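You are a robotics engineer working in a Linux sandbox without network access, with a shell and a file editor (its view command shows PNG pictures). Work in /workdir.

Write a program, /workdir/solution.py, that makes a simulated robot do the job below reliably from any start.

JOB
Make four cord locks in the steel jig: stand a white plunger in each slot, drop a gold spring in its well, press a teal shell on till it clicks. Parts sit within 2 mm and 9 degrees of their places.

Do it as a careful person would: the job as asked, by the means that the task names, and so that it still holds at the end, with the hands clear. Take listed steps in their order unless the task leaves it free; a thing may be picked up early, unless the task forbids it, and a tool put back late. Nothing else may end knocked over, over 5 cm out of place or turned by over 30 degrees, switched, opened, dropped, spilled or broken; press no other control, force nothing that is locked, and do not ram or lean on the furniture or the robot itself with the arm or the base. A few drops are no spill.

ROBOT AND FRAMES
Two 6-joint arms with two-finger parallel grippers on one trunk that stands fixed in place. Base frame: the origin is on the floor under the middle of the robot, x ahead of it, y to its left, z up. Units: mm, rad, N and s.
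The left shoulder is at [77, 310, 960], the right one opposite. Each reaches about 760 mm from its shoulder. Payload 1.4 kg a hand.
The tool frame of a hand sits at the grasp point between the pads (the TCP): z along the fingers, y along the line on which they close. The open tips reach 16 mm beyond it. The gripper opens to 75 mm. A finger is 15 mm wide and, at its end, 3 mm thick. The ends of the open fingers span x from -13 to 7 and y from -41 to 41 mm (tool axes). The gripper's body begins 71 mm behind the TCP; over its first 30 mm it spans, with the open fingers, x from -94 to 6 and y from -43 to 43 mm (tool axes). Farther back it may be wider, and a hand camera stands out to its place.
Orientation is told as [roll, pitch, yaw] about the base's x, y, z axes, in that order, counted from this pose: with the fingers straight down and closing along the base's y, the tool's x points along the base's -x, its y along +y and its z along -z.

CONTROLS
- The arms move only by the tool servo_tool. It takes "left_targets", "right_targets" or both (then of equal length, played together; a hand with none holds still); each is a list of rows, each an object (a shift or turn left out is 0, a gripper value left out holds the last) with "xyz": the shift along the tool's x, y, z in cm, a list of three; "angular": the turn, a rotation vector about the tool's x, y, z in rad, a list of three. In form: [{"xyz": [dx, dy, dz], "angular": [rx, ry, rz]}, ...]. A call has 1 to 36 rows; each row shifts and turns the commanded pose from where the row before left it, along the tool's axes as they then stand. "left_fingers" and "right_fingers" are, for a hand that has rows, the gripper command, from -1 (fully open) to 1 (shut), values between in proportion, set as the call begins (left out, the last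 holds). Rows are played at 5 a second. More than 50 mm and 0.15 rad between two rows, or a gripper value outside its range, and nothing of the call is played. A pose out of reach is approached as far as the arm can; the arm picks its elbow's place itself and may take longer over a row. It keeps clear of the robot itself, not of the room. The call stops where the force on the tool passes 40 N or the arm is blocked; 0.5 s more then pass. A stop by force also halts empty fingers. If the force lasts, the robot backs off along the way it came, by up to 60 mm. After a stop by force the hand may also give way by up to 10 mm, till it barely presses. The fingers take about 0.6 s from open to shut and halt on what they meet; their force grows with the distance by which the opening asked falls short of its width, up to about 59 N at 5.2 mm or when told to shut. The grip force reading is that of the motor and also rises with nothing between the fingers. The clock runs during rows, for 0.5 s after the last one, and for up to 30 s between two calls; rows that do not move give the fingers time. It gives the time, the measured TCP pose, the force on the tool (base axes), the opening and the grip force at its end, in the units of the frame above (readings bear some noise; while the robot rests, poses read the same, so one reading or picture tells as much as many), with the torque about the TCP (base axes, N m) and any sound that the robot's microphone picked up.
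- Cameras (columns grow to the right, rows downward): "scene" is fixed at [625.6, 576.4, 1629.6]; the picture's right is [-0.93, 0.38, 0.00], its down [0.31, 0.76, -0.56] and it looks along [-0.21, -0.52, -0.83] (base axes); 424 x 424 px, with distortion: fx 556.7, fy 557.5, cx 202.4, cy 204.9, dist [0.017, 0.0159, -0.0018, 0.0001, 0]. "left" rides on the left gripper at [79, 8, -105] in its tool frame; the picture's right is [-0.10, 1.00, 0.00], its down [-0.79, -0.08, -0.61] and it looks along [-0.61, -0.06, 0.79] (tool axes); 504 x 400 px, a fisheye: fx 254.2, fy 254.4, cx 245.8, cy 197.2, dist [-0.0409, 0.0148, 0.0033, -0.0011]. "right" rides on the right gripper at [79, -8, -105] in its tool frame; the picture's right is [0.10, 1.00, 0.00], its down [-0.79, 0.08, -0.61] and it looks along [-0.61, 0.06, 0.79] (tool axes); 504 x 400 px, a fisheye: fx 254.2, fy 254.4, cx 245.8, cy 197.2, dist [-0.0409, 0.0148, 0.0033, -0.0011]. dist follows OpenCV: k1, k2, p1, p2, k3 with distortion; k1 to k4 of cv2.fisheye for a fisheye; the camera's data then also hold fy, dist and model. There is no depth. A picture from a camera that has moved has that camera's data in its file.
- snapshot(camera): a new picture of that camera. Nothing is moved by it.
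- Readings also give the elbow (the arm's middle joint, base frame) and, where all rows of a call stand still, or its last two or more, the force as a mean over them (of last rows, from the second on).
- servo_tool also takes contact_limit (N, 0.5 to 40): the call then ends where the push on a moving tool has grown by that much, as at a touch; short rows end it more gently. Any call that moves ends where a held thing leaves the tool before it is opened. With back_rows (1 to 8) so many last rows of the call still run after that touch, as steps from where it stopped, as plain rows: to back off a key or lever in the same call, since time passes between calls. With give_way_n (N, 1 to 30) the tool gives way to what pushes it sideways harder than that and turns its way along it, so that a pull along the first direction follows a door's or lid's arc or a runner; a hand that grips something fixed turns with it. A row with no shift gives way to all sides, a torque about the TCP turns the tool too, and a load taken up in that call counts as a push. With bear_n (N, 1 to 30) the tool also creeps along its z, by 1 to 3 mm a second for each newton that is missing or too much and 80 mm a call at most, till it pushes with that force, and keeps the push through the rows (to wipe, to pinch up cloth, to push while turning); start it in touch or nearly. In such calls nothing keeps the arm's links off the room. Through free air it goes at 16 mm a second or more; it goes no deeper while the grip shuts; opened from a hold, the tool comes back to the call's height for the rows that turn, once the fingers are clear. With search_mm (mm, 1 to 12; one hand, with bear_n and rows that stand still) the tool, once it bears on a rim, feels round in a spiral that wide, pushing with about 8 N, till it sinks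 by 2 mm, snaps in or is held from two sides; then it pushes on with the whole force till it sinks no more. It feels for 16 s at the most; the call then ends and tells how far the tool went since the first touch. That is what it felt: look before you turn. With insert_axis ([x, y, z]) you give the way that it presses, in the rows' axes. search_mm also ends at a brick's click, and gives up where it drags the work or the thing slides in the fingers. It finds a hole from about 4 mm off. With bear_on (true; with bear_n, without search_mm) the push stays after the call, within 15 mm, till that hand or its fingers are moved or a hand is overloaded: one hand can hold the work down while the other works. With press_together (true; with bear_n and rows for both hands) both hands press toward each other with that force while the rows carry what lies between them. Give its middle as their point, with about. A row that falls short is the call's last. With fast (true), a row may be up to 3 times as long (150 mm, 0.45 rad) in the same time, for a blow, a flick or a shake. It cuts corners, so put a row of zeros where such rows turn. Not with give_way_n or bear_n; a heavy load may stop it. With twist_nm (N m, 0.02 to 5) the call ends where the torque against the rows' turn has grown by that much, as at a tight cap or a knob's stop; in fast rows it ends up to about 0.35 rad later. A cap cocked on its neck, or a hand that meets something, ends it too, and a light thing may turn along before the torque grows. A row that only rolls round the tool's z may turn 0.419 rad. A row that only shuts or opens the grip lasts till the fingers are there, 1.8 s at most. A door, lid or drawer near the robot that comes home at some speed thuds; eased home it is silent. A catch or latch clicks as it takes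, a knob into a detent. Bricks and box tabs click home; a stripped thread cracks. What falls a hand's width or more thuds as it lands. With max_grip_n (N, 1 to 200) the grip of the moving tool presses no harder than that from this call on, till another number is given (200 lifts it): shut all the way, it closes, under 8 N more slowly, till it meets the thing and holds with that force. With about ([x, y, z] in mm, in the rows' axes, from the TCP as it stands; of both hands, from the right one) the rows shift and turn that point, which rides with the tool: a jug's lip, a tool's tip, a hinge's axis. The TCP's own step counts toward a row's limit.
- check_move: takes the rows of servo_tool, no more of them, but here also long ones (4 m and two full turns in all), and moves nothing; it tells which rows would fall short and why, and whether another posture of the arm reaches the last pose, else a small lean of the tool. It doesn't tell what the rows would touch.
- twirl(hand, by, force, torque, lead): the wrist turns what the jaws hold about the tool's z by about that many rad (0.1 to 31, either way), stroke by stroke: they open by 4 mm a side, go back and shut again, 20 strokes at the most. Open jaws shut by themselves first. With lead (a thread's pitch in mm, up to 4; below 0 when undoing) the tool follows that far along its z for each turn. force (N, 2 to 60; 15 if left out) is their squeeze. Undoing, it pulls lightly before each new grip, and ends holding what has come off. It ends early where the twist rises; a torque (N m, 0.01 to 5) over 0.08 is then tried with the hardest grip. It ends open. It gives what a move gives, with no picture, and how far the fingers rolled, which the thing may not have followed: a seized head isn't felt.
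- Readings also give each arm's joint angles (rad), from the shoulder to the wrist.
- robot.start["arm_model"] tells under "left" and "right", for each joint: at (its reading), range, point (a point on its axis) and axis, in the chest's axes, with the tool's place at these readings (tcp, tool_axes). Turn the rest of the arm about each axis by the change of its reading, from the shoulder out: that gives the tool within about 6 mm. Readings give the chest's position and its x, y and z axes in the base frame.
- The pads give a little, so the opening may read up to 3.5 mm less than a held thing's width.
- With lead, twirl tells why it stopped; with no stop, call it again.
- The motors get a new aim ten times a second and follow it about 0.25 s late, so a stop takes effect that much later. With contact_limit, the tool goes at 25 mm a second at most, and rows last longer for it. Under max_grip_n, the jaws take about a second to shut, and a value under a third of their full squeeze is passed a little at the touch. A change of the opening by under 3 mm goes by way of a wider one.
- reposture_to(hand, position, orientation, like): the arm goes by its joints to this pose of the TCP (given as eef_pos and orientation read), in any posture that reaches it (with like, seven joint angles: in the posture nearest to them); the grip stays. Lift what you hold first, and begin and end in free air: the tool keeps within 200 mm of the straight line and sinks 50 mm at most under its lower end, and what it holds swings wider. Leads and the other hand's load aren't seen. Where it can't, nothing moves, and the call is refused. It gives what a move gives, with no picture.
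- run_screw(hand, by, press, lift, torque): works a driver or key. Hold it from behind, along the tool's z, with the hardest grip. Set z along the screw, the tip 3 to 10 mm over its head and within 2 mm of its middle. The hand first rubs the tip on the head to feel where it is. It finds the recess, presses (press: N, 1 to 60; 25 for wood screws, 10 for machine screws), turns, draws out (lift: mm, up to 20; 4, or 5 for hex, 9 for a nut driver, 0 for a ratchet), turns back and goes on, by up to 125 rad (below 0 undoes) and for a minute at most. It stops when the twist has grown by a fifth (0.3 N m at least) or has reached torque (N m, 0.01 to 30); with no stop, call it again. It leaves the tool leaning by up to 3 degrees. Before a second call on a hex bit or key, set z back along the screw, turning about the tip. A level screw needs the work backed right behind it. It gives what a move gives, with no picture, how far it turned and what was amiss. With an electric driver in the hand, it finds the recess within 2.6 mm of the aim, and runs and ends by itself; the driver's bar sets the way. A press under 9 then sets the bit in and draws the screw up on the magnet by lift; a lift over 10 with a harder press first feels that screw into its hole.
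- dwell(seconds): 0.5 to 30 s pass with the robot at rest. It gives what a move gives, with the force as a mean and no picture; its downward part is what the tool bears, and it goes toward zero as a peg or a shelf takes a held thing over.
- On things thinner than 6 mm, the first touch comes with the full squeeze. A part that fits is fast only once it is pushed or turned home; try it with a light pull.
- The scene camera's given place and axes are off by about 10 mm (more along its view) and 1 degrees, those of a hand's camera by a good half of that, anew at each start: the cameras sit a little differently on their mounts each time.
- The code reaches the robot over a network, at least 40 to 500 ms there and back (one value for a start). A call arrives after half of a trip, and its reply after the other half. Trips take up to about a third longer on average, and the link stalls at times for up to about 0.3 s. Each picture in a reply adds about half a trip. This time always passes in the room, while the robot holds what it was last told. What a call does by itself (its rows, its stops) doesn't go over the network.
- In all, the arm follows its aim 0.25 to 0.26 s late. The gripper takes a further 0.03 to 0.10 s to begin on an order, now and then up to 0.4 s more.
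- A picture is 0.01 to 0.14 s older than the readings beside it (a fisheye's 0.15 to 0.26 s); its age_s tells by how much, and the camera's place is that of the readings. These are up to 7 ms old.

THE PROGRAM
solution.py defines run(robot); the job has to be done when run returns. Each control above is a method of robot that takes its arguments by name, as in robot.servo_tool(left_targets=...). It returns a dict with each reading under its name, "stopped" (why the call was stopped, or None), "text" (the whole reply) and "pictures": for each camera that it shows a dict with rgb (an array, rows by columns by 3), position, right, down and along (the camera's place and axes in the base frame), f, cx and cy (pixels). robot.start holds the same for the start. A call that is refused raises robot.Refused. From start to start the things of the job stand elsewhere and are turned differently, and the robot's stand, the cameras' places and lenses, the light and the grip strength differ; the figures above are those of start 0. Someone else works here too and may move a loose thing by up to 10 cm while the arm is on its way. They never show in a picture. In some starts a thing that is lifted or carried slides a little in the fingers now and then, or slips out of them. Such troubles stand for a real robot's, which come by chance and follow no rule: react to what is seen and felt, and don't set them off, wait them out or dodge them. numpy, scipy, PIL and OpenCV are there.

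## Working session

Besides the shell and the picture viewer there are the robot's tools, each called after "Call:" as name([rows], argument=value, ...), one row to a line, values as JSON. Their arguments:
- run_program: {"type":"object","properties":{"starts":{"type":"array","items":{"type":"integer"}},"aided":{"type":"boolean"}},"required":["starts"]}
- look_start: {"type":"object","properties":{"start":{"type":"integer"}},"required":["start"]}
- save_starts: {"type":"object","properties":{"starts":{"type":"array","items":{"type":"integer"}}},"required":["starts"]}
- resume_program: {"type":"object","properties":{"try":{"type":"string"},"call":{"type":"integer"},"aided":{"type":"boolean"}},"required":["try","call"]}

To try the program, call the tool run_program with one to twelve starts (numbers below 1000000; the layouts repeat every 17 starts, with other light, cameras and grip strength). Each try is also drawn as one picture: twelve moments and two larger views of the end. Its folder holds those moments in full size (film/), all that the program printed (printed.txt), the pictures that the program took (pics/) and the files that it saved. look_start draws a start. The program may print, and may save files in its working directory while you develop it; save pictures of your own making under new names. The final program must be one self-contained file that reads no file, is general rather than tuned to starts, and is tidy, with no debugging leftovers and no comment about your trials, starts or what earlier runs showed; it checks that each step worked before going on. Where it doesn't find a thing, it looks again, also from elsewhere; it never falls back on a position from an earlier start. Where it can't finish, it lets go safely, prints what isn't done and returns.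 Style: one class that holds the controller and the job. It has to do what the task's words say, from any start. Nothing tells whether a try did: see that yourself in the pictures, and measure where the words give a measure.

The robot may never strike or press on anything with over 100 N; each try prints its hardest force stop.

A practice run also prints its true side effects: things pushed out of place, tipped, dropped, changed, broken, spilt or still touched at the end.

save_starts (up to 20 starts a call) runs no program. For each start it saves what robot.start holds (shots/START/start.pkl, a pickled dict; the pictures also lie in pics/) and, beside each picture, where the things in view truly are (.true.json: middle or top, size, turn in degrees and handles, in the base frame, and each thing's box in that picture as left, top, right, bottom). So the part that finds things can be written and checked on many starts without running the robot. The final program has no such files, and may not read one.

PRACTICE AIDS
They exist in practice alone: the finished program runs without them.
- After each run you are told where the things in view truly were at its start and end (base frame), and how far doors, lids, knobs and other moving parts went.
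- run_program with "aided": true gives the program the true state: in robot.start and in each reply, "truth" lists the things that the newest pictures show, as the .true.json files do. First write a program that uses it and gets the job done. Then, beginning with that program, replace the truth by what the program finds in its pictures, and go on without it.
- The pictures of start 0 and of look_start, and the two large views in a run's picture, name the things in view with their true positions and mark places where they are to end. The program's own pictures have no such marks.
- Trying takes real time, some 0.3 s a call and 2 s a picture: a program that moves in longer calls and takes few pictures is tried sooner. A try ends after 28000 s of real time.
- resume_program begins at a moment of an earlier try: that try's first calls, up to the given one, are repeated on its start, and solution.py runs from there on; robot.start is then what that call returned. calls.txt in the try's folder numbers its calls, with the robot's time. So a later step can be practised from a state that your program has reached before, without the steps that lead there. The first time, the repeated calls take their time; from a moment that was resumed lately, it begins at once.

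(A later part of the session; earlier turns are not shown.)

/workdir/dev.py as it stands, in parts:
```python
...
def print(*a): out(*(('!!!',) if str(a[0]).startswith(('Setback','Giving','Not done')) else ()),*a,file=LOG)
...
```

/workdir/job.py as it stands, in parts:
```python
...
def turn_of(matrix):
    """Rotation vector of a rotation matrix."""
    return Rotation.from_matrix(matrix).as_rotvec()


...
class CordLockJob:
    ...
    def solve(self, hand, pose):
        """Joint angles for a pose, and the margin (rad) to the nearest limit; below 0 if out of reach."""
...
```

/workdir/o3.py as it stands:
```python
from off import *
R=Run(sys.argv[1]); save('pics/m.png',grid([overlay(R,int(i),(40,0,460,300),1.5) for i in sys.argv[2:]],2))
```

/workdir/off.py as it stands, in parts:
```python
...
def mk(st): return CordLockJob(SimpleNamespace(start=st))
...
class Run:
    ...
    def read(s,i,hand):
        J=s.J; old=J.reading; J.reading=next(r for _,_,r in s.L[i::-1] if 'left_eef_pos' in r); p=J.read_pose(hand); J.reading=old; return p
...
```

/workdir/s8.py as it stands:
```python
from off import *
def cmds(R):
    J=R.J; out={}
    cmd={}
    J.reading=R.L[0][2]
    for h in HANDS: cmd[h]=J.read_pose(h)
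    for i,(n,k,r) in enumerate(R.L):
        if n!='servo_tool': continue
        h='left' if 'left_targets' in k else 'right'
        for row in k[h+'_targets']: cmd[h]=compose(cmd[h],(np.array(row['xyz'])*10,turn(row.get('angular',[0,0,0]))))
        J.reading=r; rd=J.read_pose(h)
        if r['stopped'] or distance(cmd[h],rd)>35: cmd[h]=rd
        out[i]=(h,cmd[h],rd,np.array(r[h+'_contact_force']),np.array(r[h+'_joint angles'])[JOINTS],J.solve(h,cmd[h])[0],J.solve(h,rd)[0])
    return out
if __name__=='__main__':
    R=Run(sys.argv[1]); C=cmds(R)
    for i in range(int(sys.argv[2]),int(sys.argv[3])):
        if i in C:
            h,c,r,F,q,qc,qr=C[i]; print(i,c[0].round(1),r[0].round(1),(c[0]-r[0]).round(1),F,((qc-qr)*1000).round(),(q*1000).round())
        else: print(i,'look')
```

View /workdir/pics/m.png

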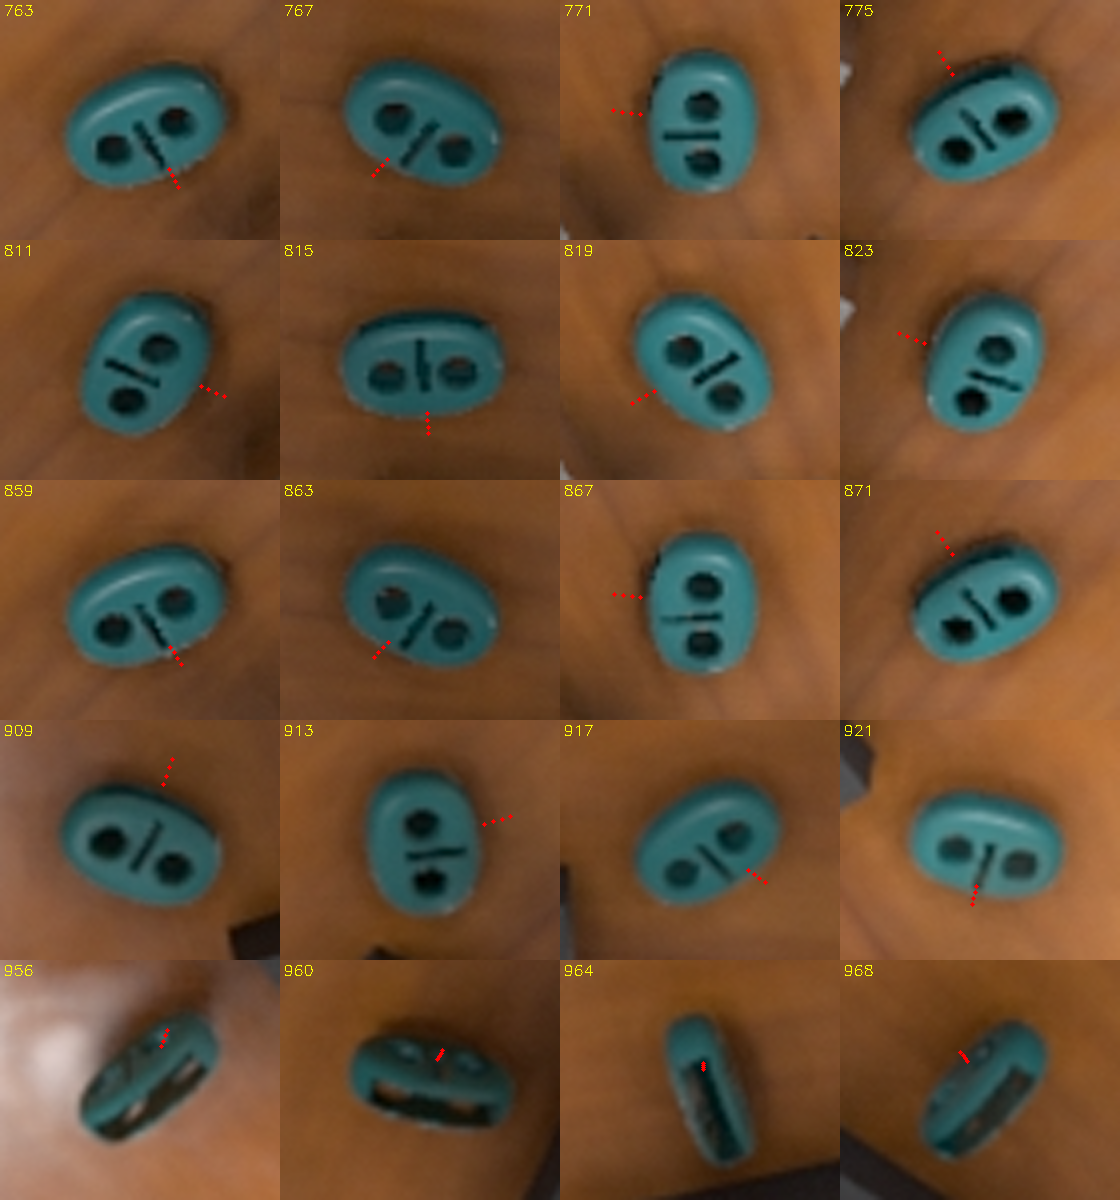

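```bash
cd /workdir; sed -n '20,112p' runs/019_start51/dev.txt | cut -c1-230
```

```text
  look 18 r None  0.0s 
PLAN plunger 0 left end=False tilt=0.35 up=0.35 op=17.0 low=False cost=0.08 slot None (array([460.61,  13.47, 767.5 ]), np.float64(-1.74)) 3.7s
    19 r t 47.4 [240.8, -452.0, 977.7] F [0.7, 1.4, -1.2] op 12.3 0.1  
    20 l t 51.0 [523.9, 290.3, 865.9] F [-4.7, -0.3, -0.1] op 16.5 0.1  
  look 21 l plunger plu:0.98/1.0 spr:0.96/0.9 0.1s 
    22 l t 53.1 [523.4, 287.5, 797.6] F [0.2, 0.2, 0.8] op 16.5 0.2  
  look 23 l plunger plu:0.99/1.1 0.0s 
    24 l t 54.7 [524.0, 287.6, 786.9] F [-3.2, -0.7, 0.8] op 16.5 0.1  
    25 l t 55.9 [525.1, 288.3, 775.7] F [-1.8, 0.1, 0.4] op 16.5 0.1  
    26 l t 56.8 [525.4, 287.4, 776.0] F [0.2, 0.0, 0.0] op 16.5 0.1  
    27 l t 57.7 [524.3, 288.0, 775.3] F [1.2, -1.3, 0.7] op 16.5 0.0  
  look 28 l plunger plu:0.99/1.2 0.0s 
    29 l t 58.8 [525.5, 288.1, 775.8] F [-2.8, 0.2, 0.2] op 8.8 0.1  
    30 l t 60.3 [526.1, 287.9, 776.1] F [-0.8, 1.0, 0.3] op 5.1 59.2  
  look 31 l plunger plu:0.99/1.4 0.0s 
    32 l t 62.2 [524.9, 287.2, 787.2] F [-0.3, 0.0, -1.5] op 5.1 59.4  
  look 33 l plunger plu:0.99/1.6 0.1s foot [-28.87 -23.56   4.66] ERR plunger [-0.27  0.27  0.16] true [527.0, 286.0, 772.0] -59.0 1
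    34 l t 63.6 [525.2, 287.4, 812.4] F [-0.5, -0.9, -1.5] op 5.1 59.7  
    35 l t 65.0 [525.9, 287.9, 862.6] F [0.6, -0.2, -1.1] op 5.1 59.1  
    36 l t 68.2 [449.2, 11.5, 866.0] F [-3.0, 2.2, -0.1] op 5.1 59.0  
  look 37 l None jig:0.91/2.3 she:0.99/2.6 0.1s 
    38 l t 70.5 [445.6, 7.7, 792.5] F [-0.3, -0.3, 0.9] op 5.1 58.9  
    39 l t 72.2 [445.2, 6.7, 772.2] F [-0.4, -0.2, 1.5] op 5.1 59.1  
    40 l t 73.1 [445.3, 6.8, 769.9] F [0.0, 0.3, 1.1] op 5.1 58.6  
    41 l t 73.9 [444.7, 6.6, 768.9] F [0.3, 0.3, 1.1] op 5.1 59.0  
    42 l t 74.8 [444.3, 6.8, 766.0] F [-2.6, 1.9, 1.5] op 5.1 58.9  
    43 l t 75.6 [444.6, 6.6, 765.8] F [1.8, 0.4, 5.9] op 5.1 59.4  
    44 l t 76.7 [444.5, 6.6, 765.8] F [1.6, -0.4, 4.3] op 5.1 58.9  
    45 l t 78.6 [444.1, 5.8, 764.5] F [-2.1, 2.2, 0.0] op 14.1 0.1  
    46 l t 80.4 [445.0, 6.0, 783.4] F [0.8, 0.0, -1.3] op 14.1 0.1  
    47 l t 81.7 [445.9, 5.9, 808.4] F [-0.4, 0.0, -0.9] op 14.1 0.1  
    48 l t 83.2 [446.4, 6.3, 865.4] F [0.0, 0.9, -1.9] op 14.1 0.1  
    49 l t 85.5 [453.7, 16.8, 840.6] F [-3.5, 2.9, -0.3] op 69.6 0.0  
  look 50 l None jig:0.98/1.6 she:0.98/0.8 0.1s 
    51 l t 86.9 [451.9, 18.2, 862.6] F [0.4, 0.0, -1.9] op 69.6 0.1  
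    52 l t 87.8 [447.2, 21.4, 866.1] F [4.1, -3.6, 0.5] op 69.6 0.1  
    53 l t 91.2 [438.4, 16.9, 840.3] F [2.2, -2.5, 0.6] op 69.6 0.2  
  look 54 l None spr:0.95/1.8 she:0.98/1.6 jig:0.90/1.2 0.1s 
    55 l t 92.7 [438.3, 17.3, 862.8] F [-0.4, 0.6, -1.8] op 69.6 0.1  
    56 l t 93.6 [438.3, 16.5, 867.0] F [-1.3, 0.0, -0.9] op 69.6 0.1  
    57 l t 97.0 [432.1, 6.2, 839.3] F [2.4, -2.4, -0.1] op 69.6 0.1  
  look 58 l None she:0.99/1.6 spr:0.89/0.6 jig:0.90/1.0 plu!:0.77/0.9,0.77/0.9 0.2s 
    59 l t 98.5 [433.6, 5.8, 863.1] F [-0.6, -0.3, -1.0] op 69.6 0.1  
    60 l t 99.4 [434.8, 4.8, 867.4] F [-2.2, 0.7, -1.2] op 69.6 0.1  
    61 l t 102.8 [440.4, -5.7, 841.6] F [-3.6, 1.3, 0.1] op 69.6 0.0  
  look 62 l None jig:0.94/1.5 she:0.99/1.5 spr:0.95/0.7 0.1s 
!!! INSPECT plunger [460.  11. 741.] 100.0 [50, 54, 58, 62] score 1.88 [446.1   1.8 751.8] ang [80.  1.  6.] tilt 6 TRUE [([445.0, 2.0, 749.0], -101.0, 0)] 5s
!!! SETTLE [446.1   1.8 749.5] ang [80.  0.  0.] tilt 0 TRUE [([445.0, 2.0, 749.0], -101.0, 0)]
PLAN plunger None right end=True tilt=0.44 up=0.44 op=37.0 low=False cost=0.46 slot 0 4.71238898038469 1.3s
    63 l t 109.6 [439.6, -6.8, 863.7] F [4.1, -2.8, 0.5] op 69.6 0.2  
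    64 l t 110.5 [437.9, -5.9, 864.6] F [1.7, -1.3, 0.5] op 69.6 0.1  
    65 l t 114.8 [259.9, 450.5, 978.3] F [1.2, 0.1, -0.9] op 69.6 0.0  
    66 r t 119.1 [447.0, -8.8, 864.2] F [-3.0, -2.6, -0.1] op 37.7 0.1  
  look 67 r None jig:0.92/1.2 she:0.98/0.7 spr:0.94/0.5 plu:0.95/1.1 0.2s 
!!! FOLLOW 67 {'jig', 'shell', 'spring', 'plunger'} 1.98 [1.99 0.35] [447.7   2.1 749.5] ang [80.  0.  0.] tilt 0 TRUE [([445.0, 2.0, 749.0], -101.0, 0)]
    68 r t 121.8 [449.4, -8.5, 792.5] F [-3.3, -3.0, 1.1] op 37.7 0.1  
  look 69 r None she:0.94/1.2 jig:0.94/1.4 spr:0.92/0.9 plu:0.81/0.5 0.1s 
!!! FOLLOW 69 {'jig', 'shell', 'spring', 'plunger'} 1.95 [1.11 0.37] [448.9   2.8 749.2] ang [80.  0.  0.] tilt 0 TRUE [([445.0, 2.0, 749.0], -101.0, 0)]
    70 r t 124.1 [451.5, -9.0, 773.8] F [-1.6, -1.8, 0.5] op 37.7 0.1  
    71 r t 125.4 [451.8, -8.7, 763.5] F [-0.8, -0.7, 0.7] op 37.7 0.1  
  look 72 r None she:0.94/0.8 spr:0.83/0.8 jig:0.92/0.8 plu!:0.76/0.3,0.76/0.3 0.2s 
    73 r t 126.9 [452.5, -9.4, 762.0] F [-1.8, -2.1, 0.5] op 28.1 0.1  
    74 r t 128.3 [452.5, -9.3, 762.1] F [-0.9, -1.2, 2.4] op 24.5 59.4  
  look 75 r None she:0.95/0.7 spr:0.92/0.8 jig:0.93/0.6 plu!:0.74/0.4,0.74/0.4 0.2s 
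    76 r t 130.4 [452.4, -9.9, 774.4] F [1.0, 1.0, -2.0] op 24.5 59.0  
  look 77 r None she:0.95/1.5 jig:0.96/1.1 spr:0.92/1.6 plu!:0.73/0.6,0.73/0.6 0.2s 
    78 r t 131.8 [452.7, -9.2, 799.2] F [0.0, 0.1, -0.6] op 24.5 58.9  
    79 r t 133.3 [453.4, -9.2, 863.0] F [-0.5, -0.3, -1.1] op 24.5 58.7  
    80 r t 136.0 [582.3, -201.5, 866.3] F [-4.0, -0.9, 0.4] op 24.5 59.0  
  look 81 r jig jig:0.94/1.8 she:0.98/1.1 0.1s foot [-69.62   4.36  85.74] ERR plunger [ 4.06 -1.15 -0.16] true [578.0, -197.0, 856.0] -93.0 1
    82 r t 138.1 [587.0, -201.4, 804.2] F [0.0, 1.1, 1.3] op 24.5 59.2  
  look 83 r jig jig:0.97/2.5 she:0.97/1.0 0.1s foot [-69.04  -1.02  24.46] ERR plunger [ 3.37 -0.91 -0.44] true [584.0, -197.0, 795.0] -93.0 1
    84 r t 139.7 [585.6, -201.1, 789.9] F [-0.8, -0.1, 0.4] op 24.5 59.0  
    85 r t 140.8 [586.1, -200.9, 781.1] F [-5.6, -0.8, 1.1] op 24.5 58.8  
    86 r t 141.7 [586.6, -201.7, 781.6] F [-2.9, 1.1, 0.7] op 24.5 58.8  
    87 r t 142.6 [586.5, -201.4, 781.9] F [2.2, 0.1, -0.8] op 24.5 58.9  
    88 r t 143.4 [586.5, -201.4, 781.9] F [1.2, 0.0, -1.0] op 24.5 58.9  
    89 r t 144.3 [584.7, -201.8, 781.5] F [2.3, 1.5, -0.4] op 24.5 59.0  
    90 r t 145.2 [586.5, -201.0, 784.2] F [-0.1, -0.3, -0.8] op 24.5 58.7  
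    91 r t 146.0 [585.5, -201.0, 783.6] F [1.7, 1.3, 0.2] op 24.5 59.1  
  look 92 r jig jig:0.96/1.8 she:0.97/0.8 0.1s foot [-69.81   0.48   3.49] ERR plunger [ 2.86 -0.6  -0.41] true [583.0, -198.0, 774.0] -93.0 0
    93 r t 147.2 [585.4, -201.1, 783.4] F [1.7, 1.5, -0.4] op 24.5 59.5  
    94 r t 148.1 [587.2, -200.4, 784.4] F [-3.4, 0.1, 0.6] op 24.5 58.7  
    95 r t 148.9 [586.7, -200.1, 784.0] F [1.2, 0.7, 1.3] op 24.5 59.1  
    96 r t 149.8 [585.3, -200.3, 782.8] F [0.5, -0.4, 1.4] op 24.5 59.2  
    97 r t 150.7 [586.1, -200.6, 783.4] F [-3.1, -0.5, 0.9] op 24.5 58.8  
  look 98 r jig jig:0.95/1.6 she:0.97/0.8 0.1s foot [-69.62  -0.24   3.6 ] ERR plunger [ 3.58 -0.43 -0.3 ] true [583.0, -198.0, 774.0] -93.0 1
    99 r t 151.8 [586.1, -200.2, 782.6] F [-1.3, 0.9, 0.5] op 24.5 59.1  
    100 r t 152.7 [585.7, -199.9, 781.2] F [-0.6, 0.4, 1.8] op 24.5 58.5  
    101 r t 153.6 [586.2, -200.4, 779.2] F [-0.2, -0.1, 2.2] op 24.5 58.5  
    102 r t 154.4 [585.9, -199.7, 778.6] F [-0.1, 0.6, 7.7] op 24.5 59.2  
    103 r t 156.9 [586.1, -200.2, 778.3] F [-4.1, -0.7, 4.1] op 24.5 58.6  
    104 r t 157.8 [586.1, -200.2, 778.3] F [-1.0, 0.0, 6.4] op 24.5 58.8  
```

```bash
cd /workdir; sed -n '240,262p;362,388p' runs/019_start57/dev.txt | cut -c1-230
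```

```text
    229 l t 350.4 [498.7, -81.3, 785.8] F [-2.7, 3.7, 0.5] op 5.3 52.7  
    230 l t 351.5 [498.7, -81.3, 785.8] F [-1.9, 2.6, 0.0] op 5.3 52.5  
    231 l t 352.5 [498.9, -81.3, 786.2] F [2.7, -3.5, -0.3] op 5.3 53.3  
    232 l t 353.5 [498.8, -81.1, 785.8] F [1.3, -0.7, 0.8] op 5.3 53.4  
  look 233 l jig jig:0.99/1.5 she:0.99/1.0 0.1s foot [-68.45   0.49   2.4 ] ERR plunger [ 0.72  0.65 -0.5 ] true [501.0, -84.0, 773.0] 4.0 0
    234 l t 355.3 [497.4, -80.6, 783.9] F [5.1, -5.7, -0.9] op 5.3 53.0  
    235 l t 356.3 [498.8, -82.3, 786.0] F [-4.1, 4.0, -1.6] op 5.3 53.2  
    236 l t 357.3 [499.2, -82.8, 787.1] F [-1.0, 1.3, 0.2] op 5.3 53.1  
    237 l t 358.4 [497.3, -80.3, 785.8] F [3.6, -4.3, -0.8] op 5.3 53.1  
    238 l t 359.4 [499.4, -83.3, 789.9] F [-3.7, 3.1, 0.2] op 4.9 53.1  
    239 l t 360.5 [497.7, -81.2, 785.9] F [0.7, -1.8, 0.5] op 4.9 53.3  
  look 240 l jig jig:0.96/2.0 she:0.99/1.3 0.1s foot [-69.05   1.04   2.48] ERR plunger [ 1.08  1.15 -0.42] true [500.0, -84.0, 773.0] 4.0 0
    241 l t 362.0 [497.6, -81.2, 785.8] F [1.5, -1.7, 0.3] op 4.9 53.1  
    242 l t 363.1 [497.6, -81.4, 785.9] F [-0.9, 2.0, -0.3] op 4.9 52.6  
    243 l t 364.1 [499.2, -84.1, 788.2] F [-3.4, 2.6, 0.5] op 4.9 52.6  
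    244 l t 365.1 [497.6, -81.9, 785.0] F [1.4, -2.1, 1.0] op 4.9 53.0  
    245 l t 366.2 [497.2, -80.7, 783.5] F [-1.3, 2.1, -0.5] op 4.9 53.1  
    246 l t 367.2 [499.8, -84.3, 790.4] F [-3.7, 3.9, 0.9] op 4.9 52.5  
  look 247 l jig jig:0.97/2.2 she:0.98/1.2 0.1s foot [-66.54  -2.13   7.63] ERR plunger [ 0.72  0.24 -0.27] true [503.0, -86.0, 778.0] 4.0 1
!!! Setback: the left hand does not get to its place.
    248 l t 369.1 [498.4, -83.6, 811.4] F [4.4, -4.1, -0.6] op 4.9 52.8  
    249 l t 370.7 [482.8, -70.8, 864.4] F [2.7, -1.9, 0.1] op 4.9 52.9  
    250 l t 373.8 [486.1, 74.8, 862.4] F [2.6, -1.2, -0.7] op 4.9 53.2  
    344 r t 511.3 [404.5, 40.2, 819.5] F [0.3, -1.1, -2.5] op 2.5 52.5  
    345 r t 513.0 [403.5, 39.8, 872.9] F [0.6, 0.6, -2.6] op 2.5 53.2  
    346 r t 518.3 [624.7, -81.2, 875.4] F [-3.0, -0.7, -0.8] op 2.5 53.5  
  look 347 r jig jig:0.96/1.2 0.0s foot [57.24 -3.11 85.02] ERR spring [ 1.34 -0.23 -1.38] true [626.0, -78.0, 855.0] -41.0 0
    348 r t 520.9 [636.2, -76.9, 825.8] F [0.5, 0.7, 0.4] op 2.5 53.1  
  look 349 r jig jig:0.97/1.1 she:0.96/1.4 0.1s foot [68.34  0.01 36.08] ERR spring [ 0.23  0.74 -1.32] true [638.0, -75.0, 806.0] -41.0 0
    350 r t 522.9 [637.1, -76.2, 812.8] F [-0.3, -0.4, 1.2] op 2.5 53.3  
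    351 r t 524.1 [636.1, -77.1, 805.4] F [0.5, 1.2, 1.6] op 2.5 53.0  
    352 r t 525.2 [636.1, -77.1, 805.4] F [1.0, 1.6, 1.0] op 2.5 52.6  
    353 r t 526.3 [638.2, -76.6, 807.2] F [-3.8, -1.8, 0.3] op 2.5 52.8  
    354 r t 527.3 [637.7, -76.5, 806.4] F [1.0, 0.2, 0.0] op 2.5 53.2  
    355 r t 528.4 [636.1, -76.8, 804.0] F [2.8, 1.1, -0.6] op 2.5 53.0  
    356 r t 529.4 [637.9, -76.0, 807.2] F [3.0, 0.7, 1.1] op 2.5 53.0  
    357 r t 530.4 [636.2, -77.6, 804.1] F [6.3, 2.8, -1.2] op 2.5 53.4  
  look 358 r jig jig!:0.22/2.8,0.22/2.9,0.22/2.9,0.22/2.9,0.22/2.9,0.22/2.8,0.22/2.9,0.22/2.9,0.22/2.9,0.22/2.9 she!:0.41/1.4,0.41/1.4,0.48/1.4,0.48/1.3,0.41/1.4 0.7s foot [68.01 -0.73 14.18] ERR spring [ 1.95 -0.12  1.78] true [6
  look 359 r jig jig:0.97/3.4 she:0.95/1.2 0.1s foot [66.87 -1.   12.13] ERR spring [ 0.88  0.59 -0.27] true [636.0, -76.0, 781.0] -42.0 1
    360 r t 533.2 [639.0, -75.5, 810.8] F [-5.4, -2.9, -0.6] op 2.5 52.4  
    361 r t 534.2 [638.4, -76.1, 809.6] F [0.0, 0.0, 1.2] op 2.5 52.5  
    362 r t 535.2 [636.2, -77.2, 805.4] F [3.5, 0.6, 0.6] op 2.5 52.7  
    363 r t 536.2 [639.9, -75.6, 810.7] F [-6.3, -2.2, 0.3] op 2.5 53.0  
    364 r t 537.3 [636.6, -77.3, 804.7] F [3.5, 2.1, -0.5] op 2.5 53.1  
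    365 r t 538.3 [638.3, -76.2, 808.6] F [-4.7, -2.3, -0.8] op 2.5 53.0  
  look 366 r jig jig!:0.19/2.1,0.19/2.1,0.19/2.1,0.19/2.1,0.19/2.1,0.19/2.1,0.19/2.1,0.19/2.1,0.19/2.1,0.19/2.1 she!:0.27/2.3,0.27/2.3,0.27/2.3,0.27/2.3,0.27/2.3 0.8s foot [69.44  0.42 16.79] ERR spring [-0.74  0.26 -3.61] true [6
  look 367 r jig jig!:0.19/2.0,0.19/2.0,0.19/2.0,0.19/1.9,0.19/1.9,0.19/2.0,0.19/2.0,0.19/2.0,0.19/1.9,0.19/1.9 she!:0.27/2.0,0.27/2.1,0.27/2.0,0.27/2.0,0.27/2.0 0.7s foot [69.52  0.44 16.9 ] ERR spring [-0.66  0.28 -3.5 ] true [6
!!! Setback: the jig fixture is not where it was.
    368 r t 542.0 [638.3, -77.2, 831.9] F [-3.2, -1.7, -1.1] op 2.5 52.9  
    369 r t 543.6 [624.6, -82.6, 873.5] F [6.0, 1.7, -0.4] op 2.5 52.9  
```

```bash
cd /workdir; python3 s8.py 019_start57 222 248; python3 s8.py 019_start57 348 368; python3 - <<'EOF'
from off import *
R=Run('019_start57')
for i in (357,358,359,365,366,367):
    r=R.L[i][2]; print(i,R.L[i][0],[k for k in r if k!='truth'][:40] if i==358 else '', r.get('time_s'), {c:(np.round(p['position'],1),p.get('age_s')) for c,p in r['pictures'].items()}, R.L[i][1] if i==357 else '')
print(R.L[358][2]['text'][:600])
EOF
```

```text
222 [482.9 -69.  866.9] [481.9 -69.2 866. ] [1.  0.2 0.9] [-2.1  2.3  0. ] [-1.  3. -9.  7.  5.  9.] [ 792.  995.  841.  897. 1998.  764.]
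223 look
224 [497.8 -82.4 802.5] [497.6 -81.9 802.8] [ 0.2 -0.5 -0.3] [-3.9  3.5  0.5] [ -1.  -6.  13. -12.  -3.   5.] [ 789. 1182.  733.  824. 1998.  768.]
225 look
226 [499.1 -81.4 793. ] [498.5 -81.4 793.8] [ 0.6 -0.  -0.8] [ 1.5 -1.7  1.7] [-1.  1.  2. -5. -1.  2.] [ 787. 1194.  745.  801. 1998.  771.]
227 [499.5 -80.9 785.5] [499.6 -80.2 786.5] [-0.1 -0.7 -1. ] [-2.1  1.8  1.1] [ 1.  1.  3. -5. -0.  3.] [ 784. 1203.  756.  782. 1998.  770.]
228 [499.  -81.4 785.3] [499.2 -80.4 785.7] [-0.2 -1.  -0.4] [-3.2  3.1 -0.3] [ 1. -0.  2. -4. -1.  3.] [ 785. 1204.  754.  782. 1998.  771.]
229 [498.8 -81.8 785.7] [498.7 -81.3 785.8] [ 0.1 -0.5 -0.1] [-2.7  3.7  0.5] [ 0. -2.  4. -4. -1.  3.] [ 785. 1204.  754.  782. 1998.  771.]
230 [498.9 -81.5 786.1] [498.7 -81.3 785.8] [ 0.2 -0.2  0.3] [-1.9  2.6  0. ] [-0. -3.  5. -4. -1.  3.] [ 785. 1206.  754.  782. 1998.  771.]
231 [499.  -81.3 786.4] [498.9 -81.3 786.2] [0.1 0.  0.2] [ 2.7 -3.5 -0.3] [-1. -4.  8. -6. -1.  1.] [ 785. 1204.  756.  780. 1998.  771.]
232 [499.  -81.  786.4] [498.8 -81.1 785.8] [0.2 0.1 0.6] [ 1.3 -0.7  0.8] [-1. -4.  5. -3. -1.  3.] [ 785. 1204.  756.  780. 1998.  771.]
233 look
234 [498.6 -81.4 786.8] [497.4 -80.6 783.9] [ 1.2 -0.8  2.9] [ 5.1 -5.7 -0.9] [-1. -1. -9.  5. -1.  2.] [ 787. 1199.  773.  770. 1998.  770.]
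235 [499.2 -82.1 788.6] [498.8 -82.3 786. ] [0.4 0.2 2.6] [-4.1  4.  -1.6] [ -1.   1. -13.  14.  -2.   2.] [ 787. 1201.  763.  771. 1998.  770.]
236 [498.9 -81.7 788.9] [499.2 -82.8 787.1] [-0.3  1.1  1.8] [-1.   1.3  0.2] [-2. -2. -4. 11. -2.  1.] [ 787. 1201.  759.  773. 1998.  770.]
237 [498.2 -80.9 788.4] [497.3 -80.3 785.8] [ 0.9 -0.6  2.6] [ 3.6 -4.3 -0.8] [-1. -3. -3.  2. -1.  2.] [ 787. 1192.  780.  770. 1998.  770.]
238 [498.9 -81.9 788.8] [499.4 -83.3 789.9] [-0.5  1.4 -1.1] [-3.7  3.1  0.2] [-2.  2. -2.  7. -1.  2.] [ 789. 1197.  757.  777. 1998.  771.]
239 [498.1 -80.7 786.3] [497.7 -81.2 785.9] [0.4 0.5 0.4] [ 0.7 -1.8  0.5] [-2. -1.  1.  1. -2.  2.] [ 787. 1196.  775.  770. 1998.  770.]
240 look
241 [498.2 -81.5 786.7] [497.6 -81.2 785.8] [ 0.6 -0.3  0.9] [ 1.5 -1.7  0.3] [-1.  2. -7.  5. -2.  1.] [ 787. 1196.  775.  770. 1998.  770.]
242 [498.3 -82.3 787.2] [497.6 -81.4 785.9] [ 0.7 -0.9  1.3] [-0.9  2.  -0.3] [ -1.   5. -16.  10.  -2.   2.] [ 787. 1196.  775.  770. 1998.  770.]
243 [498.5 -82.9 787.6] [499.2 -84.1 788.2] [-0.7  1.2 -0.6] [-3.4  2.6  0.5] [-1.  1. -2.  8. -3.  1.] [ 789. 1201.  756.  775. 1998.  771.]
244 [497.5 -81.7 786.4] [497.6 -81.9 785. ] [-0.1  0.2  1.4] [ 1.4 -2.1  1. ] [-1. -6.  6. -1. -3.  1.] [ 789. 1199.  771.  768. 1998.  771.]
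245 [497.7 -81.9 787.4] [497.2 -80.7 783.5] [ 0.5 -1.2  3.9] [-1.3  2.1 -0.5] [  0.  -3. -10.   8.  -2.   2.] [ 787. 1197.  778.  766. 1998.  770.]
246 [498.1 -83.1 789.5] [499.8 -84.3 790.4] [-1.7  1.2 -0.9] [-3.7  3.9  0.9] [ 0. -2.  5.  5.  0.  3.] [ 789. 1201.  747.  782. 1998.  771.]
247 look
348 [636.7 -77.2 823.9] [636.2 -76.9 825.8] [ 0.5 -0.3 -1.9] [0.5 0.7 0.4] [ 2.  3.  2. -6. 11.  5.] [ 379. 1133.  785.  593. 1681.  297.]
349 look
350 [637.5 -77.1 811.2] [637.1 -76.2 812.8] [ 0.4 -0.9 -1.6] [-0.3 -0.4  1.2] [ 1.  2.  3. -4. 10.  8.] [ 379. 1152.  801.  560. 1682.  297.]
351 [637.3 -77.6 804.5] [636.1 -77.1 805.4] [ 1.2 -0.5 -0.9] [0.5 1.2 1.6] [ 1.  5. -6. -1. 10.  7.] [ 379. 1155.  822.  536. 1681.  297.]
352 [638.  -77.3 805. ] [636.1 -77.1 805.4] [ 1.9 -0.2 -0.4] [1.  1.6 1. ] [  1.   9. -15.   4.   9.   6.] [ 379. 1155.  822.  536. 1681.  297.]
353 [638.6 -77.  805.5] [638.2 -76.6 807.2] [ 0.4 -0.4 -1.7] [-3.8 -1.8  0.3] [  1.  11. -16.  11.   8.   6.] [ 377. 1159.  812.  536. 1681.  297.]
354 [637.7 -77.1 804.7] [637.7 -76.5 806.4] [ 0.  -0.6 -1.7] [1.  0.2 0. ] [ 1.  7. -8.  6. 10.  7.] [ 379. 1159.  813.  536. 1682.  297.]
355 [637.2 -77.3 804.5] [636.1 -76.8 804. ] [ 1.1 -0.5  0.5] [ 2.8  1.1 -0.6] [ 0.  2. -4.  0.  8.  7.] [ 379. 1159.  822.  536. 1682.  297.]
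356 [637.8 -77.2 805.9] [637.9 -76.  807.2] [-0.1 -1.2 -1.3] [3.  0.7 1.1] [ 0.  5. -7.  7.  9.  7.] [ 379. 1157.  812.  538. 1682.  298.]
357 [637.2 -77.7 805.1] [636.2 -77.6 804.1] [ 1.  -0.1  1. ] [ 6.3  2.8 -1.2] [ 2. -1. -1. -2. 10.  7.] [ 377. 1157.  824.  534. 1681.  297.]
358 look
359 look
360 [638.5 -76.9 808.1] [639.  -75.5 810.8] [-0.5 -1.4 -2.7] [-5.4 -2.9 -0.6] [ 0.  7. -6.  7.  9.  4.] [ 379. 1157.  801.  545. 1682.  298.]
361 [637.8 -77.5 806.4] [638.4 -76.1 809.6] [-0.6 -1.4 -3.2] [0.  0.  1.2] [ 1.  2.  8. -5. 10.  3.] [ 379. 1157.  805.  545. 1682.  298.]
362 [637.6 -77.8 805.5] [636.2 -77.2 805.4] [ 1.4 -0.6  0.1] [3.5 0.6 0.6] [ 1.  2. -3. -3. 10.  5.] [ 379. 1157.  819.  539. 1682.  298.]
363 [638.9 -77.2 807.6] [639.9 -75.6 810.7] [-1.  -1.6 -3.1] [-6.3 -2.2  0.3] [ 0.  5. -2.  6.  9.  4.] [ 379. 1161.  794.  546. 1682.  298.]
364 [637.6 -77.8 806. ] [636.6 -77.3 804.7] [ 1.  -0.5  1.3] [ 3.5  2.1 -0.5] [ 1. -4.  6. -7.  9.  3.] [ 377. 1161.  813.  541. 1682.  298.]
365 [638.6 -77.2 808.6] [638.3 -76.2 808.6] [ 0.3 -1.  -0. ] [-4.7 -2.3 -0.8] [ 1.  4. -8.  7. 10.  4.] [ 379. 1161.  801.  546. 1682.  298.]
366 look
367 look
357 servo_tool  530.4 {} {'right_targets': [{'xyz': [0.09845469316293282, -0.05260070947565604, 0.019582295816088568], 'angular': [0.0, 0.0, 0.0]}]}
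358 snapshot ['stopped', 'text', 'taken', 'pictures'] None {'right': (array([509.9, -98.7, 840.6]), 0.185)} 
359 snapshot  None {'right': (array([509.8, -98.7, 840.7]), 0.181)} 
365 servo_tool  538.3 {} 
366 snapshot  None {'right': (array([513.1, -97.2, 845.4]), 0.194)} 
367 snapshot  None {'right': (array([513.1, -97.2, 845.5]), 0.177)} 
taken
```

```bash
cd /workdir; python3 o3.py 019_start57 358 359 366 367
```

```text
(no output)
```

View /workdir/pics/m.png

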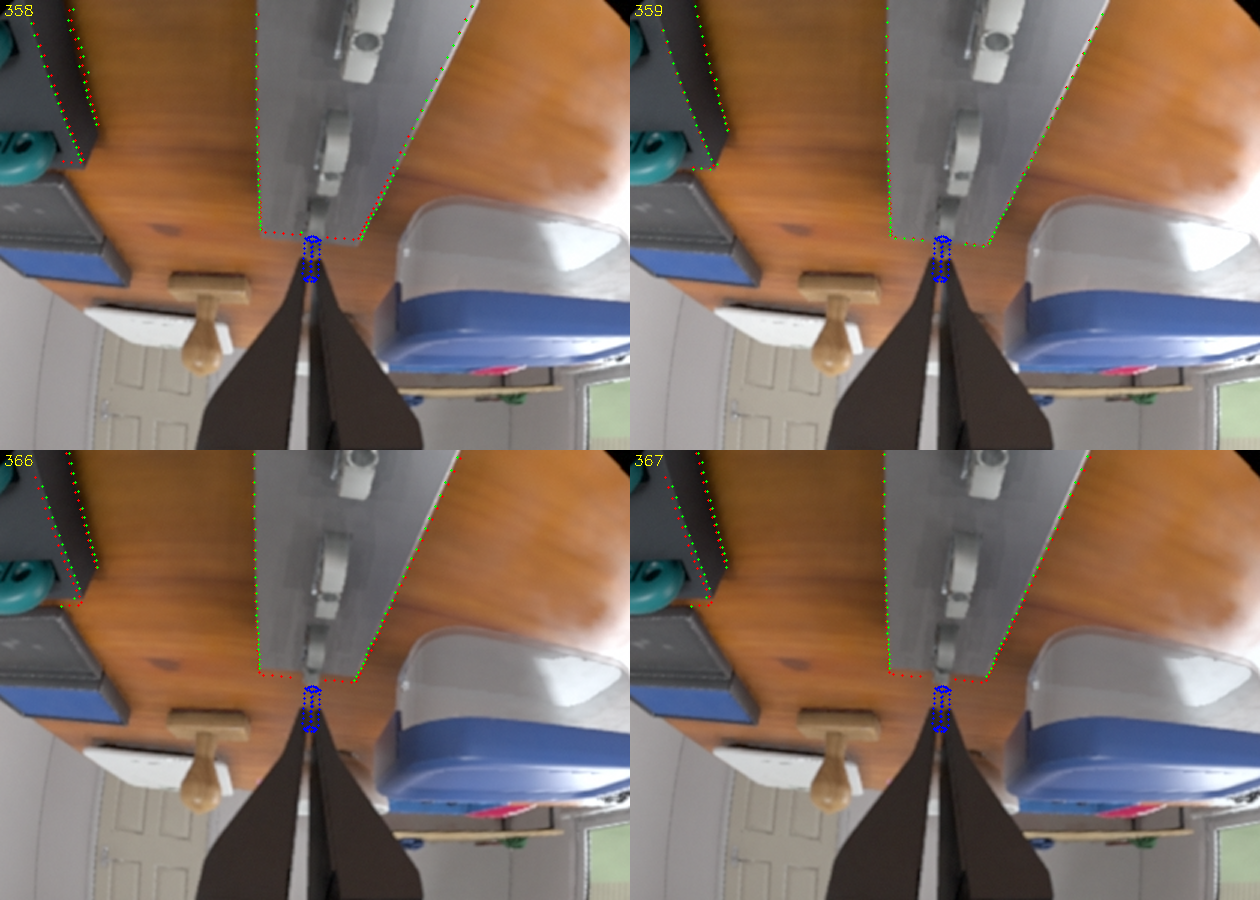

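```bash
cd /workdir; cat > s10.py <<'EOF'
from off import *
for name in sys.argv[1:]:
    R=Run(name); J=mk(R.L[0][2]); D=[]
    for i in R.snaps:
        h=R.L[i][1]['camera']; p=R.L[i][2]['pictures'][h]
        cam=np.array(p['position']),Rotation.from_matrix(np.array([p[k] for k in ('right','down','along')]).T).as_matrix()
        m=J.arms[h].mount; A=cam[1]@m[1].T; tool=cam[0]-A@m[0],A
        rd=R.read(i,h); d=tool[0]-rd[0]; a=turn_of(tool[1]@rd[1].T); D.append((np.linalg.norm(d),np.linalg.norm(a)*1000))
        if np.linalg.norm(d)>1.2 or name=='019_start57' and i in (358,359,366,367,233,240,247): print(name,i,d.round(1),(a*1000).round(1),J.solve(h,rd)[0][2].round(2))
    print(name,np.percentile(D,[50,90,99],axis=0).round(2).tolist())
print(p['position'],p['right'])
EOF
python3 s10.py 019_start57 019_start51 019_start65 019_start52 019_start64
```

```text
019_start57 117 [-1.4 -0.3  1.3] [1.9 2.9 1.4] 0.81
019_start57 119 [-1.6 -0.4  1.1] [ 1.2  2.  -1.4] 0.82
019_start57 122 [-1.6 -0.3  1.1] [ 0.4  1.4 -1.3] 0.84
019_start57 125 [-1.1 -0.6  1.2] [ 2.6  1.7 -1.1] 0.84
019_start57 127 [-1.6 -0.4  1.3] [1.6 2.8 0.6] 0.85
019_start57 233 [ 0.2  0.3 -0.3] [-0.6  0.1  0.9] 0.76
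019_start57 240 [ 0.1  0.2 -0.3] [-0.5  0.8  1.2] 0.78
019_start57 247 [ 0.1  0.  -0.1] [-0.3 -1.6  1. ] 0.74
019_start57 333 [-1.7 -0.3  1.2] [ 2.6  1.4 -1.6] 1.31
019_start57 335 [-1.5 -0.3  0.8] [1.3 3.2 0.8] 1.41
019_start57 338 [-1.6 -0.3  0.7] [ 2.2  2.3 -0.9] 1.42
019_start57 341 [-1.7 -0.2  1.1] [1.2 2.  0.1] 1.43
019_start57 343 [-1.6  0.1  1.2] [1.9 2.4 0.6] 1.41
019_start57 358 [-1.  -0.4 -0.7] [-2.5  1.7 -1.7] 0.82
019_start57 359 [-1.1 -0.4 -0.6] [-2.5  1.7 -1.7] 0.82
019_start57 366 [ 0.5 -0.1  1.1] [-0.3 -1.8 -1.3] 0.8
019_start57 367 [ 0.5 -0.1  1.3] [-0.2 -2.  -1.4] 0.8
019_start57 384 [ 0.  -1.7  0.2] [-2.  -0.1  0.3] 1.68
019_start57 396 [-2.  -0.2  0.3] [ 1.7  1.2 -0.6] 1.67
019_start57 436 [-0.7  0.3  0.9] [ 0.9  0.2 -0.9] 2.04
019_start57 442 [-0.7 -0.2  1. ] [ 0.1  0.9 -1.4] 2.08
019_start57 469 [ 0.3 -0.3  1.2] [-0.6 -1.  -0.1] 1.01
019_start57 555 [-0.2 -2.   1.1] [-2.6  1.7 -0.3] 0.81
019_start57 557 [-0.3 -1.9  1.1] [-2.5  2.6 -0.2] 0.77
019_start57 560 [-0.6 -2.   0.7] [-3.8  3.5  0.1] 0.75
019_start57 563 [-0.  -2.4  1. ] [-3.   1.6  1.3] 0.77
019_start57 565 [-0.  -1.8  1. ] [-1.8  1.8  0.5] 0.75
019_start57 617 [-1.3  0.1  0.8] [2.7 1.1 1. ] 0.83
019_start57 619 [-1.5 -0.1  0.7] [ 1.6  1.7 -1.1] 0.76
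019_start57 623 [-1.7 -0.1  0.8] [0.9 1.8 2. ] 0.82
019_start57 640 [-1.6  0.2  0.9] [ 2.3  1.2 -1. ] 0.82
019_start57 667 [-1.4 -0.   0.6] [ 1.5  0.5 -1. ] 1.05
019_start57 669 [-1.5  0.1  0.5] [ 1.9  1.8 -0.3] 1.15
019_start57 673 [-1.5 -0.   0.5] [1.8 2.4 0.8] 1.21
019_start57 688 [-1.4 -0.1  0.8] [ 1.4  1.3 -0.8] 1.2
019_start57 692 [-1.2  0.1  0.7] [1.  1.6 0.4] 0.92
019_start57 694 [-1.2 -0.2  0.5] [1.4 1.4 1.1] 1.09
019_start57 703 [-1.2  0.1  0.9] [ 2.   0.6 -1.2] 1.13
019_start57 705 [-1.5  0.3  0.7] [ 2.9  1.5 -0.3] 1.12
019_start57 708 [-1.5  0.3  0.6] [ 2.9  1.8 -0. ] 1.13
019_start57 710 [-1.2  0.2  0.7] [ 1.9  1.4 -0.1] 1.1
019_start57 [[0.78, 1.79], [1.71, 3.39], [2.2, 4.43]]
019_start51 219 [-0.   0.2  1.2] [ 0.4 -2.4  0.8] 0.97
019_start51 295 [-0.9  1.2  0. ] [-0.3  1.  -0.1] 1.27
019_start51 299 [-0.7  1.1  0.2] [-0.4  1.   1.4] 1.27
019_start51 304 [-0.8  1.1  0.5] [-0.5  1.4  1.8] 1.26
019_start51 347 [0.3 0.1 2.8] [ 1.2 -5.1  0.2] 0.72
019_start51 [[0.55, 1.53], [0.84, 2.25], [1.42, 2.94]]
019_start65 55 [-0.8  1.1 -0.3] [ 0.3 -1.8  0.9] 1.12
019_start65 63 [ 1.5 -0.3  0. ] [ 2.  -0.1  1.9] 1.19
019_start65 67 [ 2.4  1.1 -0.3] [ 1.5 -0.   1.5] 1.1
019_start65 71 [ 2.2  0.9 -0.3] [ 2.3 -0.2  1. ] 1.25
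019_start65 73 [ 2.3  0.8 -0.4] [0.2 0.7 1.8] 1.39
019_start65 77 [ 2.1  0.6 -0.2] [0.2 0.7 1.2] 1.41
019_start65 81 [ 2.   0.7 -0.2] [0.9 0.4 2.1] 1.41
019_start65 84 [ 2.2  0.9 -0.5] [ 1.5 -1.   1.2] 1.41
019_start65 86 [ 2.3  0.6 -0.1] [ 0.8 -0.5  1. ] 1.4
019_start65 115 [-1.1 -0.6 -1.5] [-0.8  3.2 -0.1] 0.95
019_start65 130 [ 1.6  1.  -0.4] [2.4 0.8 2.2] 0.84
019_start65 132 [ 1.9  1.1 -0.6] [1.7 0.6 1.6] 0.74
019_start65 136 [ 2.1  0.5 -0.6] [0.1 0.7 1.2] 0.8
019_start65 139 [ 1.9  0.9 -0.6] [2.  0.4 1.7] 0.8
019_start65 141 [ 1.9  0.7 -0.5] [ 1.5 -0.1  1.1] 0.79
019_start65 187 [ 2.   0.6 -0.6] [1.3 0.6 0.7] 0.87
019_start65 189 [ 2.2  0.5 -0.5] [ 0.9 -0.   1.5] 1.05
019_start65 196 [ 2.   0.1 -0.2] [ 1.1 -0.4  1.8] 1.07
019_start65 206 [ 2.   0.3 -0.3] [1.9 0.2 2.7] 1.08
019_start65 212 [ 2.1  0.9 -0.4] [1.3 0.7 2.4] 0.8
019_start65 214 [ 2.1  0.7 -0.6] [ 1.4 -0.8  0.6] 0.77
019_start65 218 [ 2.2  0.5 -0.2] [1.4 0.8 1.8] 0.82
019_start65 221 [ 2.1  0.8 -0.4] [ 1.9 -0.7  1.9] 0.81
019_start65 223 [ 2.   0.7 -0.5] [2.1 0.2 0.1] 0.78
019_start65 242 [-0.4 -0.3 -1.4] [0.1 0.5 0.9] 1.09
019_start65 266 [ 1.2 -0.1 -0.7] [ 1.5 -1.9  0.9] 1.99
019_start65 271 [ 1.  -0.5 -0.5] [ 1.6 -0.   1.3] 1.99
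019_start65 274 [ 1.1 -0.4 -0.2] [ 0.3 -0.6  1.5] 1.99
019_start65 276 [ 1.3 -0.4 -0.3] [ 0.9 -1.8 -0.3] 1.98
019_start65 291 [-0.2 -0.3 -1.7] [0.4 0.2 0.7] 0.8
019_start65 316 [ 1.1 -0.4 -0.4] [ 1.5 -0.3  1. ] 1.91
019_start65 322 [ 1.1  0.1 -0.6] [ 1.  -0.7  0.4] 1.92
019_start65 327 [ 1.2 -0.2 -0.3] [ 2.1 -1.1  2. ] 1.92
019_start65 365 [ 1.1 -0.4 -0.5] [ 0.2 -1.2  1.3] 1.66
019_start65 367 [ 0.9 -0.6 -0.7] [ 1.4 -0.3  1.2] 1.78
019_start65 371 [ 1.1 -0.2 -0.5] [ 1.7 -1.1  1.3] 1.8
019_start65 376 [ 1.3 -0.2 -0.2] [ 0.1 -1.5  0.9] 1.79
019_start65 412 [ 1.2 -0.6 -0.4] [ 1.6 -0.8  0.9] 1.65
019_start65 472 [ 1.3 -0.2 -0.2] [ 1.8 -1.5  0.7] 0.8
019_start65 490 [ 1.  -0.5 -0.8] [ 1.1 -0.3  2.1] 1.08
019_start65 544 [-0.1  2.6 -0.2] [ 0.2 -1.   1.5] 0.81
019_start65 546 [ 0.2  2.3 -0.2] [-1.1 -0.5  2. ] 0.74
019_start65 554 [0.2 2.3 0.2] [-0.3 -1.1  0.6] 0.76
019_start65 557 [-0.1  2.6 -0.4] [0.2 0.5 2.1] 0.76
019_start65 559 [ 0.   2.7 -0.2] [-0.6  0.5  1.7] 0.73
019_start65 563 [-0.9  1.5  0.1] [-0.5 -1.5  2.1] 1.07
019_start65 576 [-0.7  1.1 -0.4] [ 0.1 -1.6  1.8] 1.14
019_start65 584 [ 1.7 -0.2 -0.1] [4.1 0.3 0.4] 1.2
019_start65 588 [ 2.2  0.9 -0.2] [0.9 0.5 0.9] 1.12
019_start65 592 [ 2.2  1.  -0.4] [1.2 1.1 2.2] 1.07
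019_start65 594 [ 2.3  1.5 -0.4] [1.6 1.4 1.3] 1.22
019_start65 597 [ 2.   1.4 -0.6] [1.4 0.6 0.8] 1.27
019_start65 600 [ 2.   1.1 -0.3] [ 0.3 -0.8  1.4] 1.26
019_start65 602 [ 2.   1.  -0.2] [ 0.6 -0.7  1.1] 1.26
019_start65 631 [ 1.6 -0.1  0.1] [ 2.1 -1.1  1.3] 0.95
019_start65 633 [ 1.7 -0.3 -0.5] [ 0.4 -0.8  0.2] 1.1
019_start65 636 [ 1.4  0.2 -0.4] [ 2.2 -0.4  1.7] 1.13
019_start65 639 [ 1.7 -0.1 -0.3] [ 0.7 -1.  -0.7] 1.14
019_start65 641 [ 1.5 -0.3 -0.1] [ 2.4 -0.3  1.5] 1.11
019_start65 686 [ 1.7 -0.  -0.2] [ 1.1 -2.5  0.7] 0.96
019_start65 688 [ 1.3 -0.1 -0.6] [ 0.8 -0.1  1.3] 1.13
019_start65 691 [ 1.7 -0.1 -0.2] [ 2.6 -0.4  0.7] 1.16
019_start65 694 [ 1.8  0.1 -0.1] [ 2.6 -0.8  0.5] 1.16
019_start65 696 [ 1.5 -0.1 -0.2] [ 0.5 -0.8 -0. ] 1.15
019_start65 [[0.79, 1.99], [2.28, 2.83], [2.71, 3.74]]
019_start52 15 [-0.1 -1.1 -0.6] [-0.5  0.2  0.7] 1.72
019_start52 41 [-0.5  0.3 -1.6] [ 2.5  1.  -0.7] 1.07
019_start52 265 [-0.1 -1.3  0.1] [-1.7  1.8  0.8] 0.91
019_start52 275 [ 0.1 -1.3 -0.3] [-1.5  0.3  1.1] 1.13
019_start52 289 [-0.1 -1.2 -0.4] [-2.   1.1  0.3] 1.05
019_start52 295 [ 0.2 -1.2 -0.2] [-1.7  0.5  1.5] 1.06
019_start52 304 [ 0.2 -1.2  0.1] [-1.  -0.1  0.8] 1.31
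019_start52 318 [ 0.2 -1.2 -0.4] [-1.3  0.8  0.9] 1.27
019_start52 328 [ 0.1 -1.3 -0.3] [-0.5  0.2  1.8] 1.31
019_start52 335 [ 0.6 -1.4 -0.8] [-3.  -1.5  0.5] 1.46
019_start52 337 [ 0.9 -1.6 -0.8] [-1.  -1.   1.3] 1.59
019_start52 341 [ 0.8 -1.3 -0.9] [-2.8 -0.4  1.4] 1.62
019_start52 344 [ 0.7 -1.2 -0.7] [-2.6 -1.7  1.9] 1.63
019_start52 346 [ 0.6 -1.7 -0.8] [-3.5 -1.6  0.3] 1.61
019_start52 350 [ 1.  -1.7 -0.7] [-2.4 -1.5  0.6] 0.82
019_start52 352 [ 0.9 -1.4 -0.6] [-3.4 -1.7  0.5] 0.83
019_start52 355 [ 1.1 -1.5 -0.8] [-2.9 -1.   1. ] 0.89
019_start52 371 [ 0.7 -1.6 -0.9] [-3.6 -1.9  1. ] 0.89
019_start52 375 [ 0.9 -1.6 -0.6] [-3.3 -1.5  1.2] 0.99
019_start52 377 [ 1.  -1.7 -0.6] [-3.1 -0.3 -0.7] 1.14
019_start52 380 [ 0.7 -2.  -0.6] [-2.5 -0.4  1.4] 1.18
019_start52 383 [ 0.8 -1.8 -0.4] [-2.  -0.9  2. ] 1.18
019_start52 385 [ 0.8 -1.6 -0.7] [-1.7 -0.6  0.8] 1.16
019_start52 389 [ 0.6 -1.8 -0.5] [-2.9 -0.4  0.7] 0.83
019_start52 391 [ 1.  -2.  -0.6] [-1.8 -1.6  1.3] 0.81
019_start52 395 [ 1.2 -1.8 -0.4] [-3.  -1.1 -0.2] 0.86
019_start52 402 [ 1.1 -2.  -0.6] [-2.6 -1.4  0.2] 0.86
019_start52 405 [ 0.7 -1.9 -0.6] [-3.5 -1.2  0.7] 0.86
019_start52 421 [ 0.9 -1.5 -0.6] [-3.  -0.3  0.1] 0.85
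019_start52 425 [ 0.8 -1.5 -0.3] [-2.  -0.5  1.5] 1.43
019_start52 427 [ 0.8 -1.7 -0.6] [-2.3 -1.1  1.4] 1.56
019_start52 430 [ 0.6 -1.8 -0.3] [-2.1 -1.5  0.2] 1.59
019_start52 433 [ 0.8 -1.7 -0.3] [-2.  -0.7  1.6] 1.59
019_start52 435 [ 0.9 -1.5  0.1] [-1.4 -0.9  1.2] 1.58
019_start52 439 [ 0.9 -1.7 -0.4] [-2.4 -0.7  0.6] 1.15
019_start52 441 [ 1.2 -2.1 -0.2] [-2.1 -1.4  1. ] 1.25
019_start52 449 [ 1.  -1.7 -0.1] [-1.5 -1.3  0.9] 1.28
019_start52 465 [ 0.9 -2.  -0.4] [-3.4 -1.8  1. ] 1.28
019_start52 469 [ 0.8 -1.8 -0.1] [-2.3  0.5  0.8] 1.11
019_start52 471 [ 0.9 -1.6 -0.3] [-2.9 -0.9  1.8] 1.25
019_start52 474 [ 0.5 -1.9 -1. ] [-2.6  1.8  1.6] 1.29
019_start52 477 [ 0.8 -1.5 -0.3] [-3.  -0.2  0.5] 1.29
019_start52 479 [ 0.7 -1.8 -0.1] [-1.5 -1.7  1.6] 1.27
019_start52 483 [ 1.  -2.  -0.3] [-2.6 -1.4  1.2] 0.83
019_start52 485 [ 0.9 -1.8 -0.4] [-2.2 -0.2  1.2] 0.95
019_start52 489 [ 0.8 -1.7 -0.4] [-2.8 -1.   0.4] 1.01
019_start52 504 [ 1.  -1.8 -0.5] [-1.9 -0.5 -0.5] 1.03
019_start52 [[0.53, 2.06], [2.02, 3.23], [2.34, 3.96]]
019_start64 [[0.33, 2.27], [0.6, 3.44], [0.77, 4.24]]
[268.2 350.6 898.6] [ 0.95 -0.3   0.07]
```

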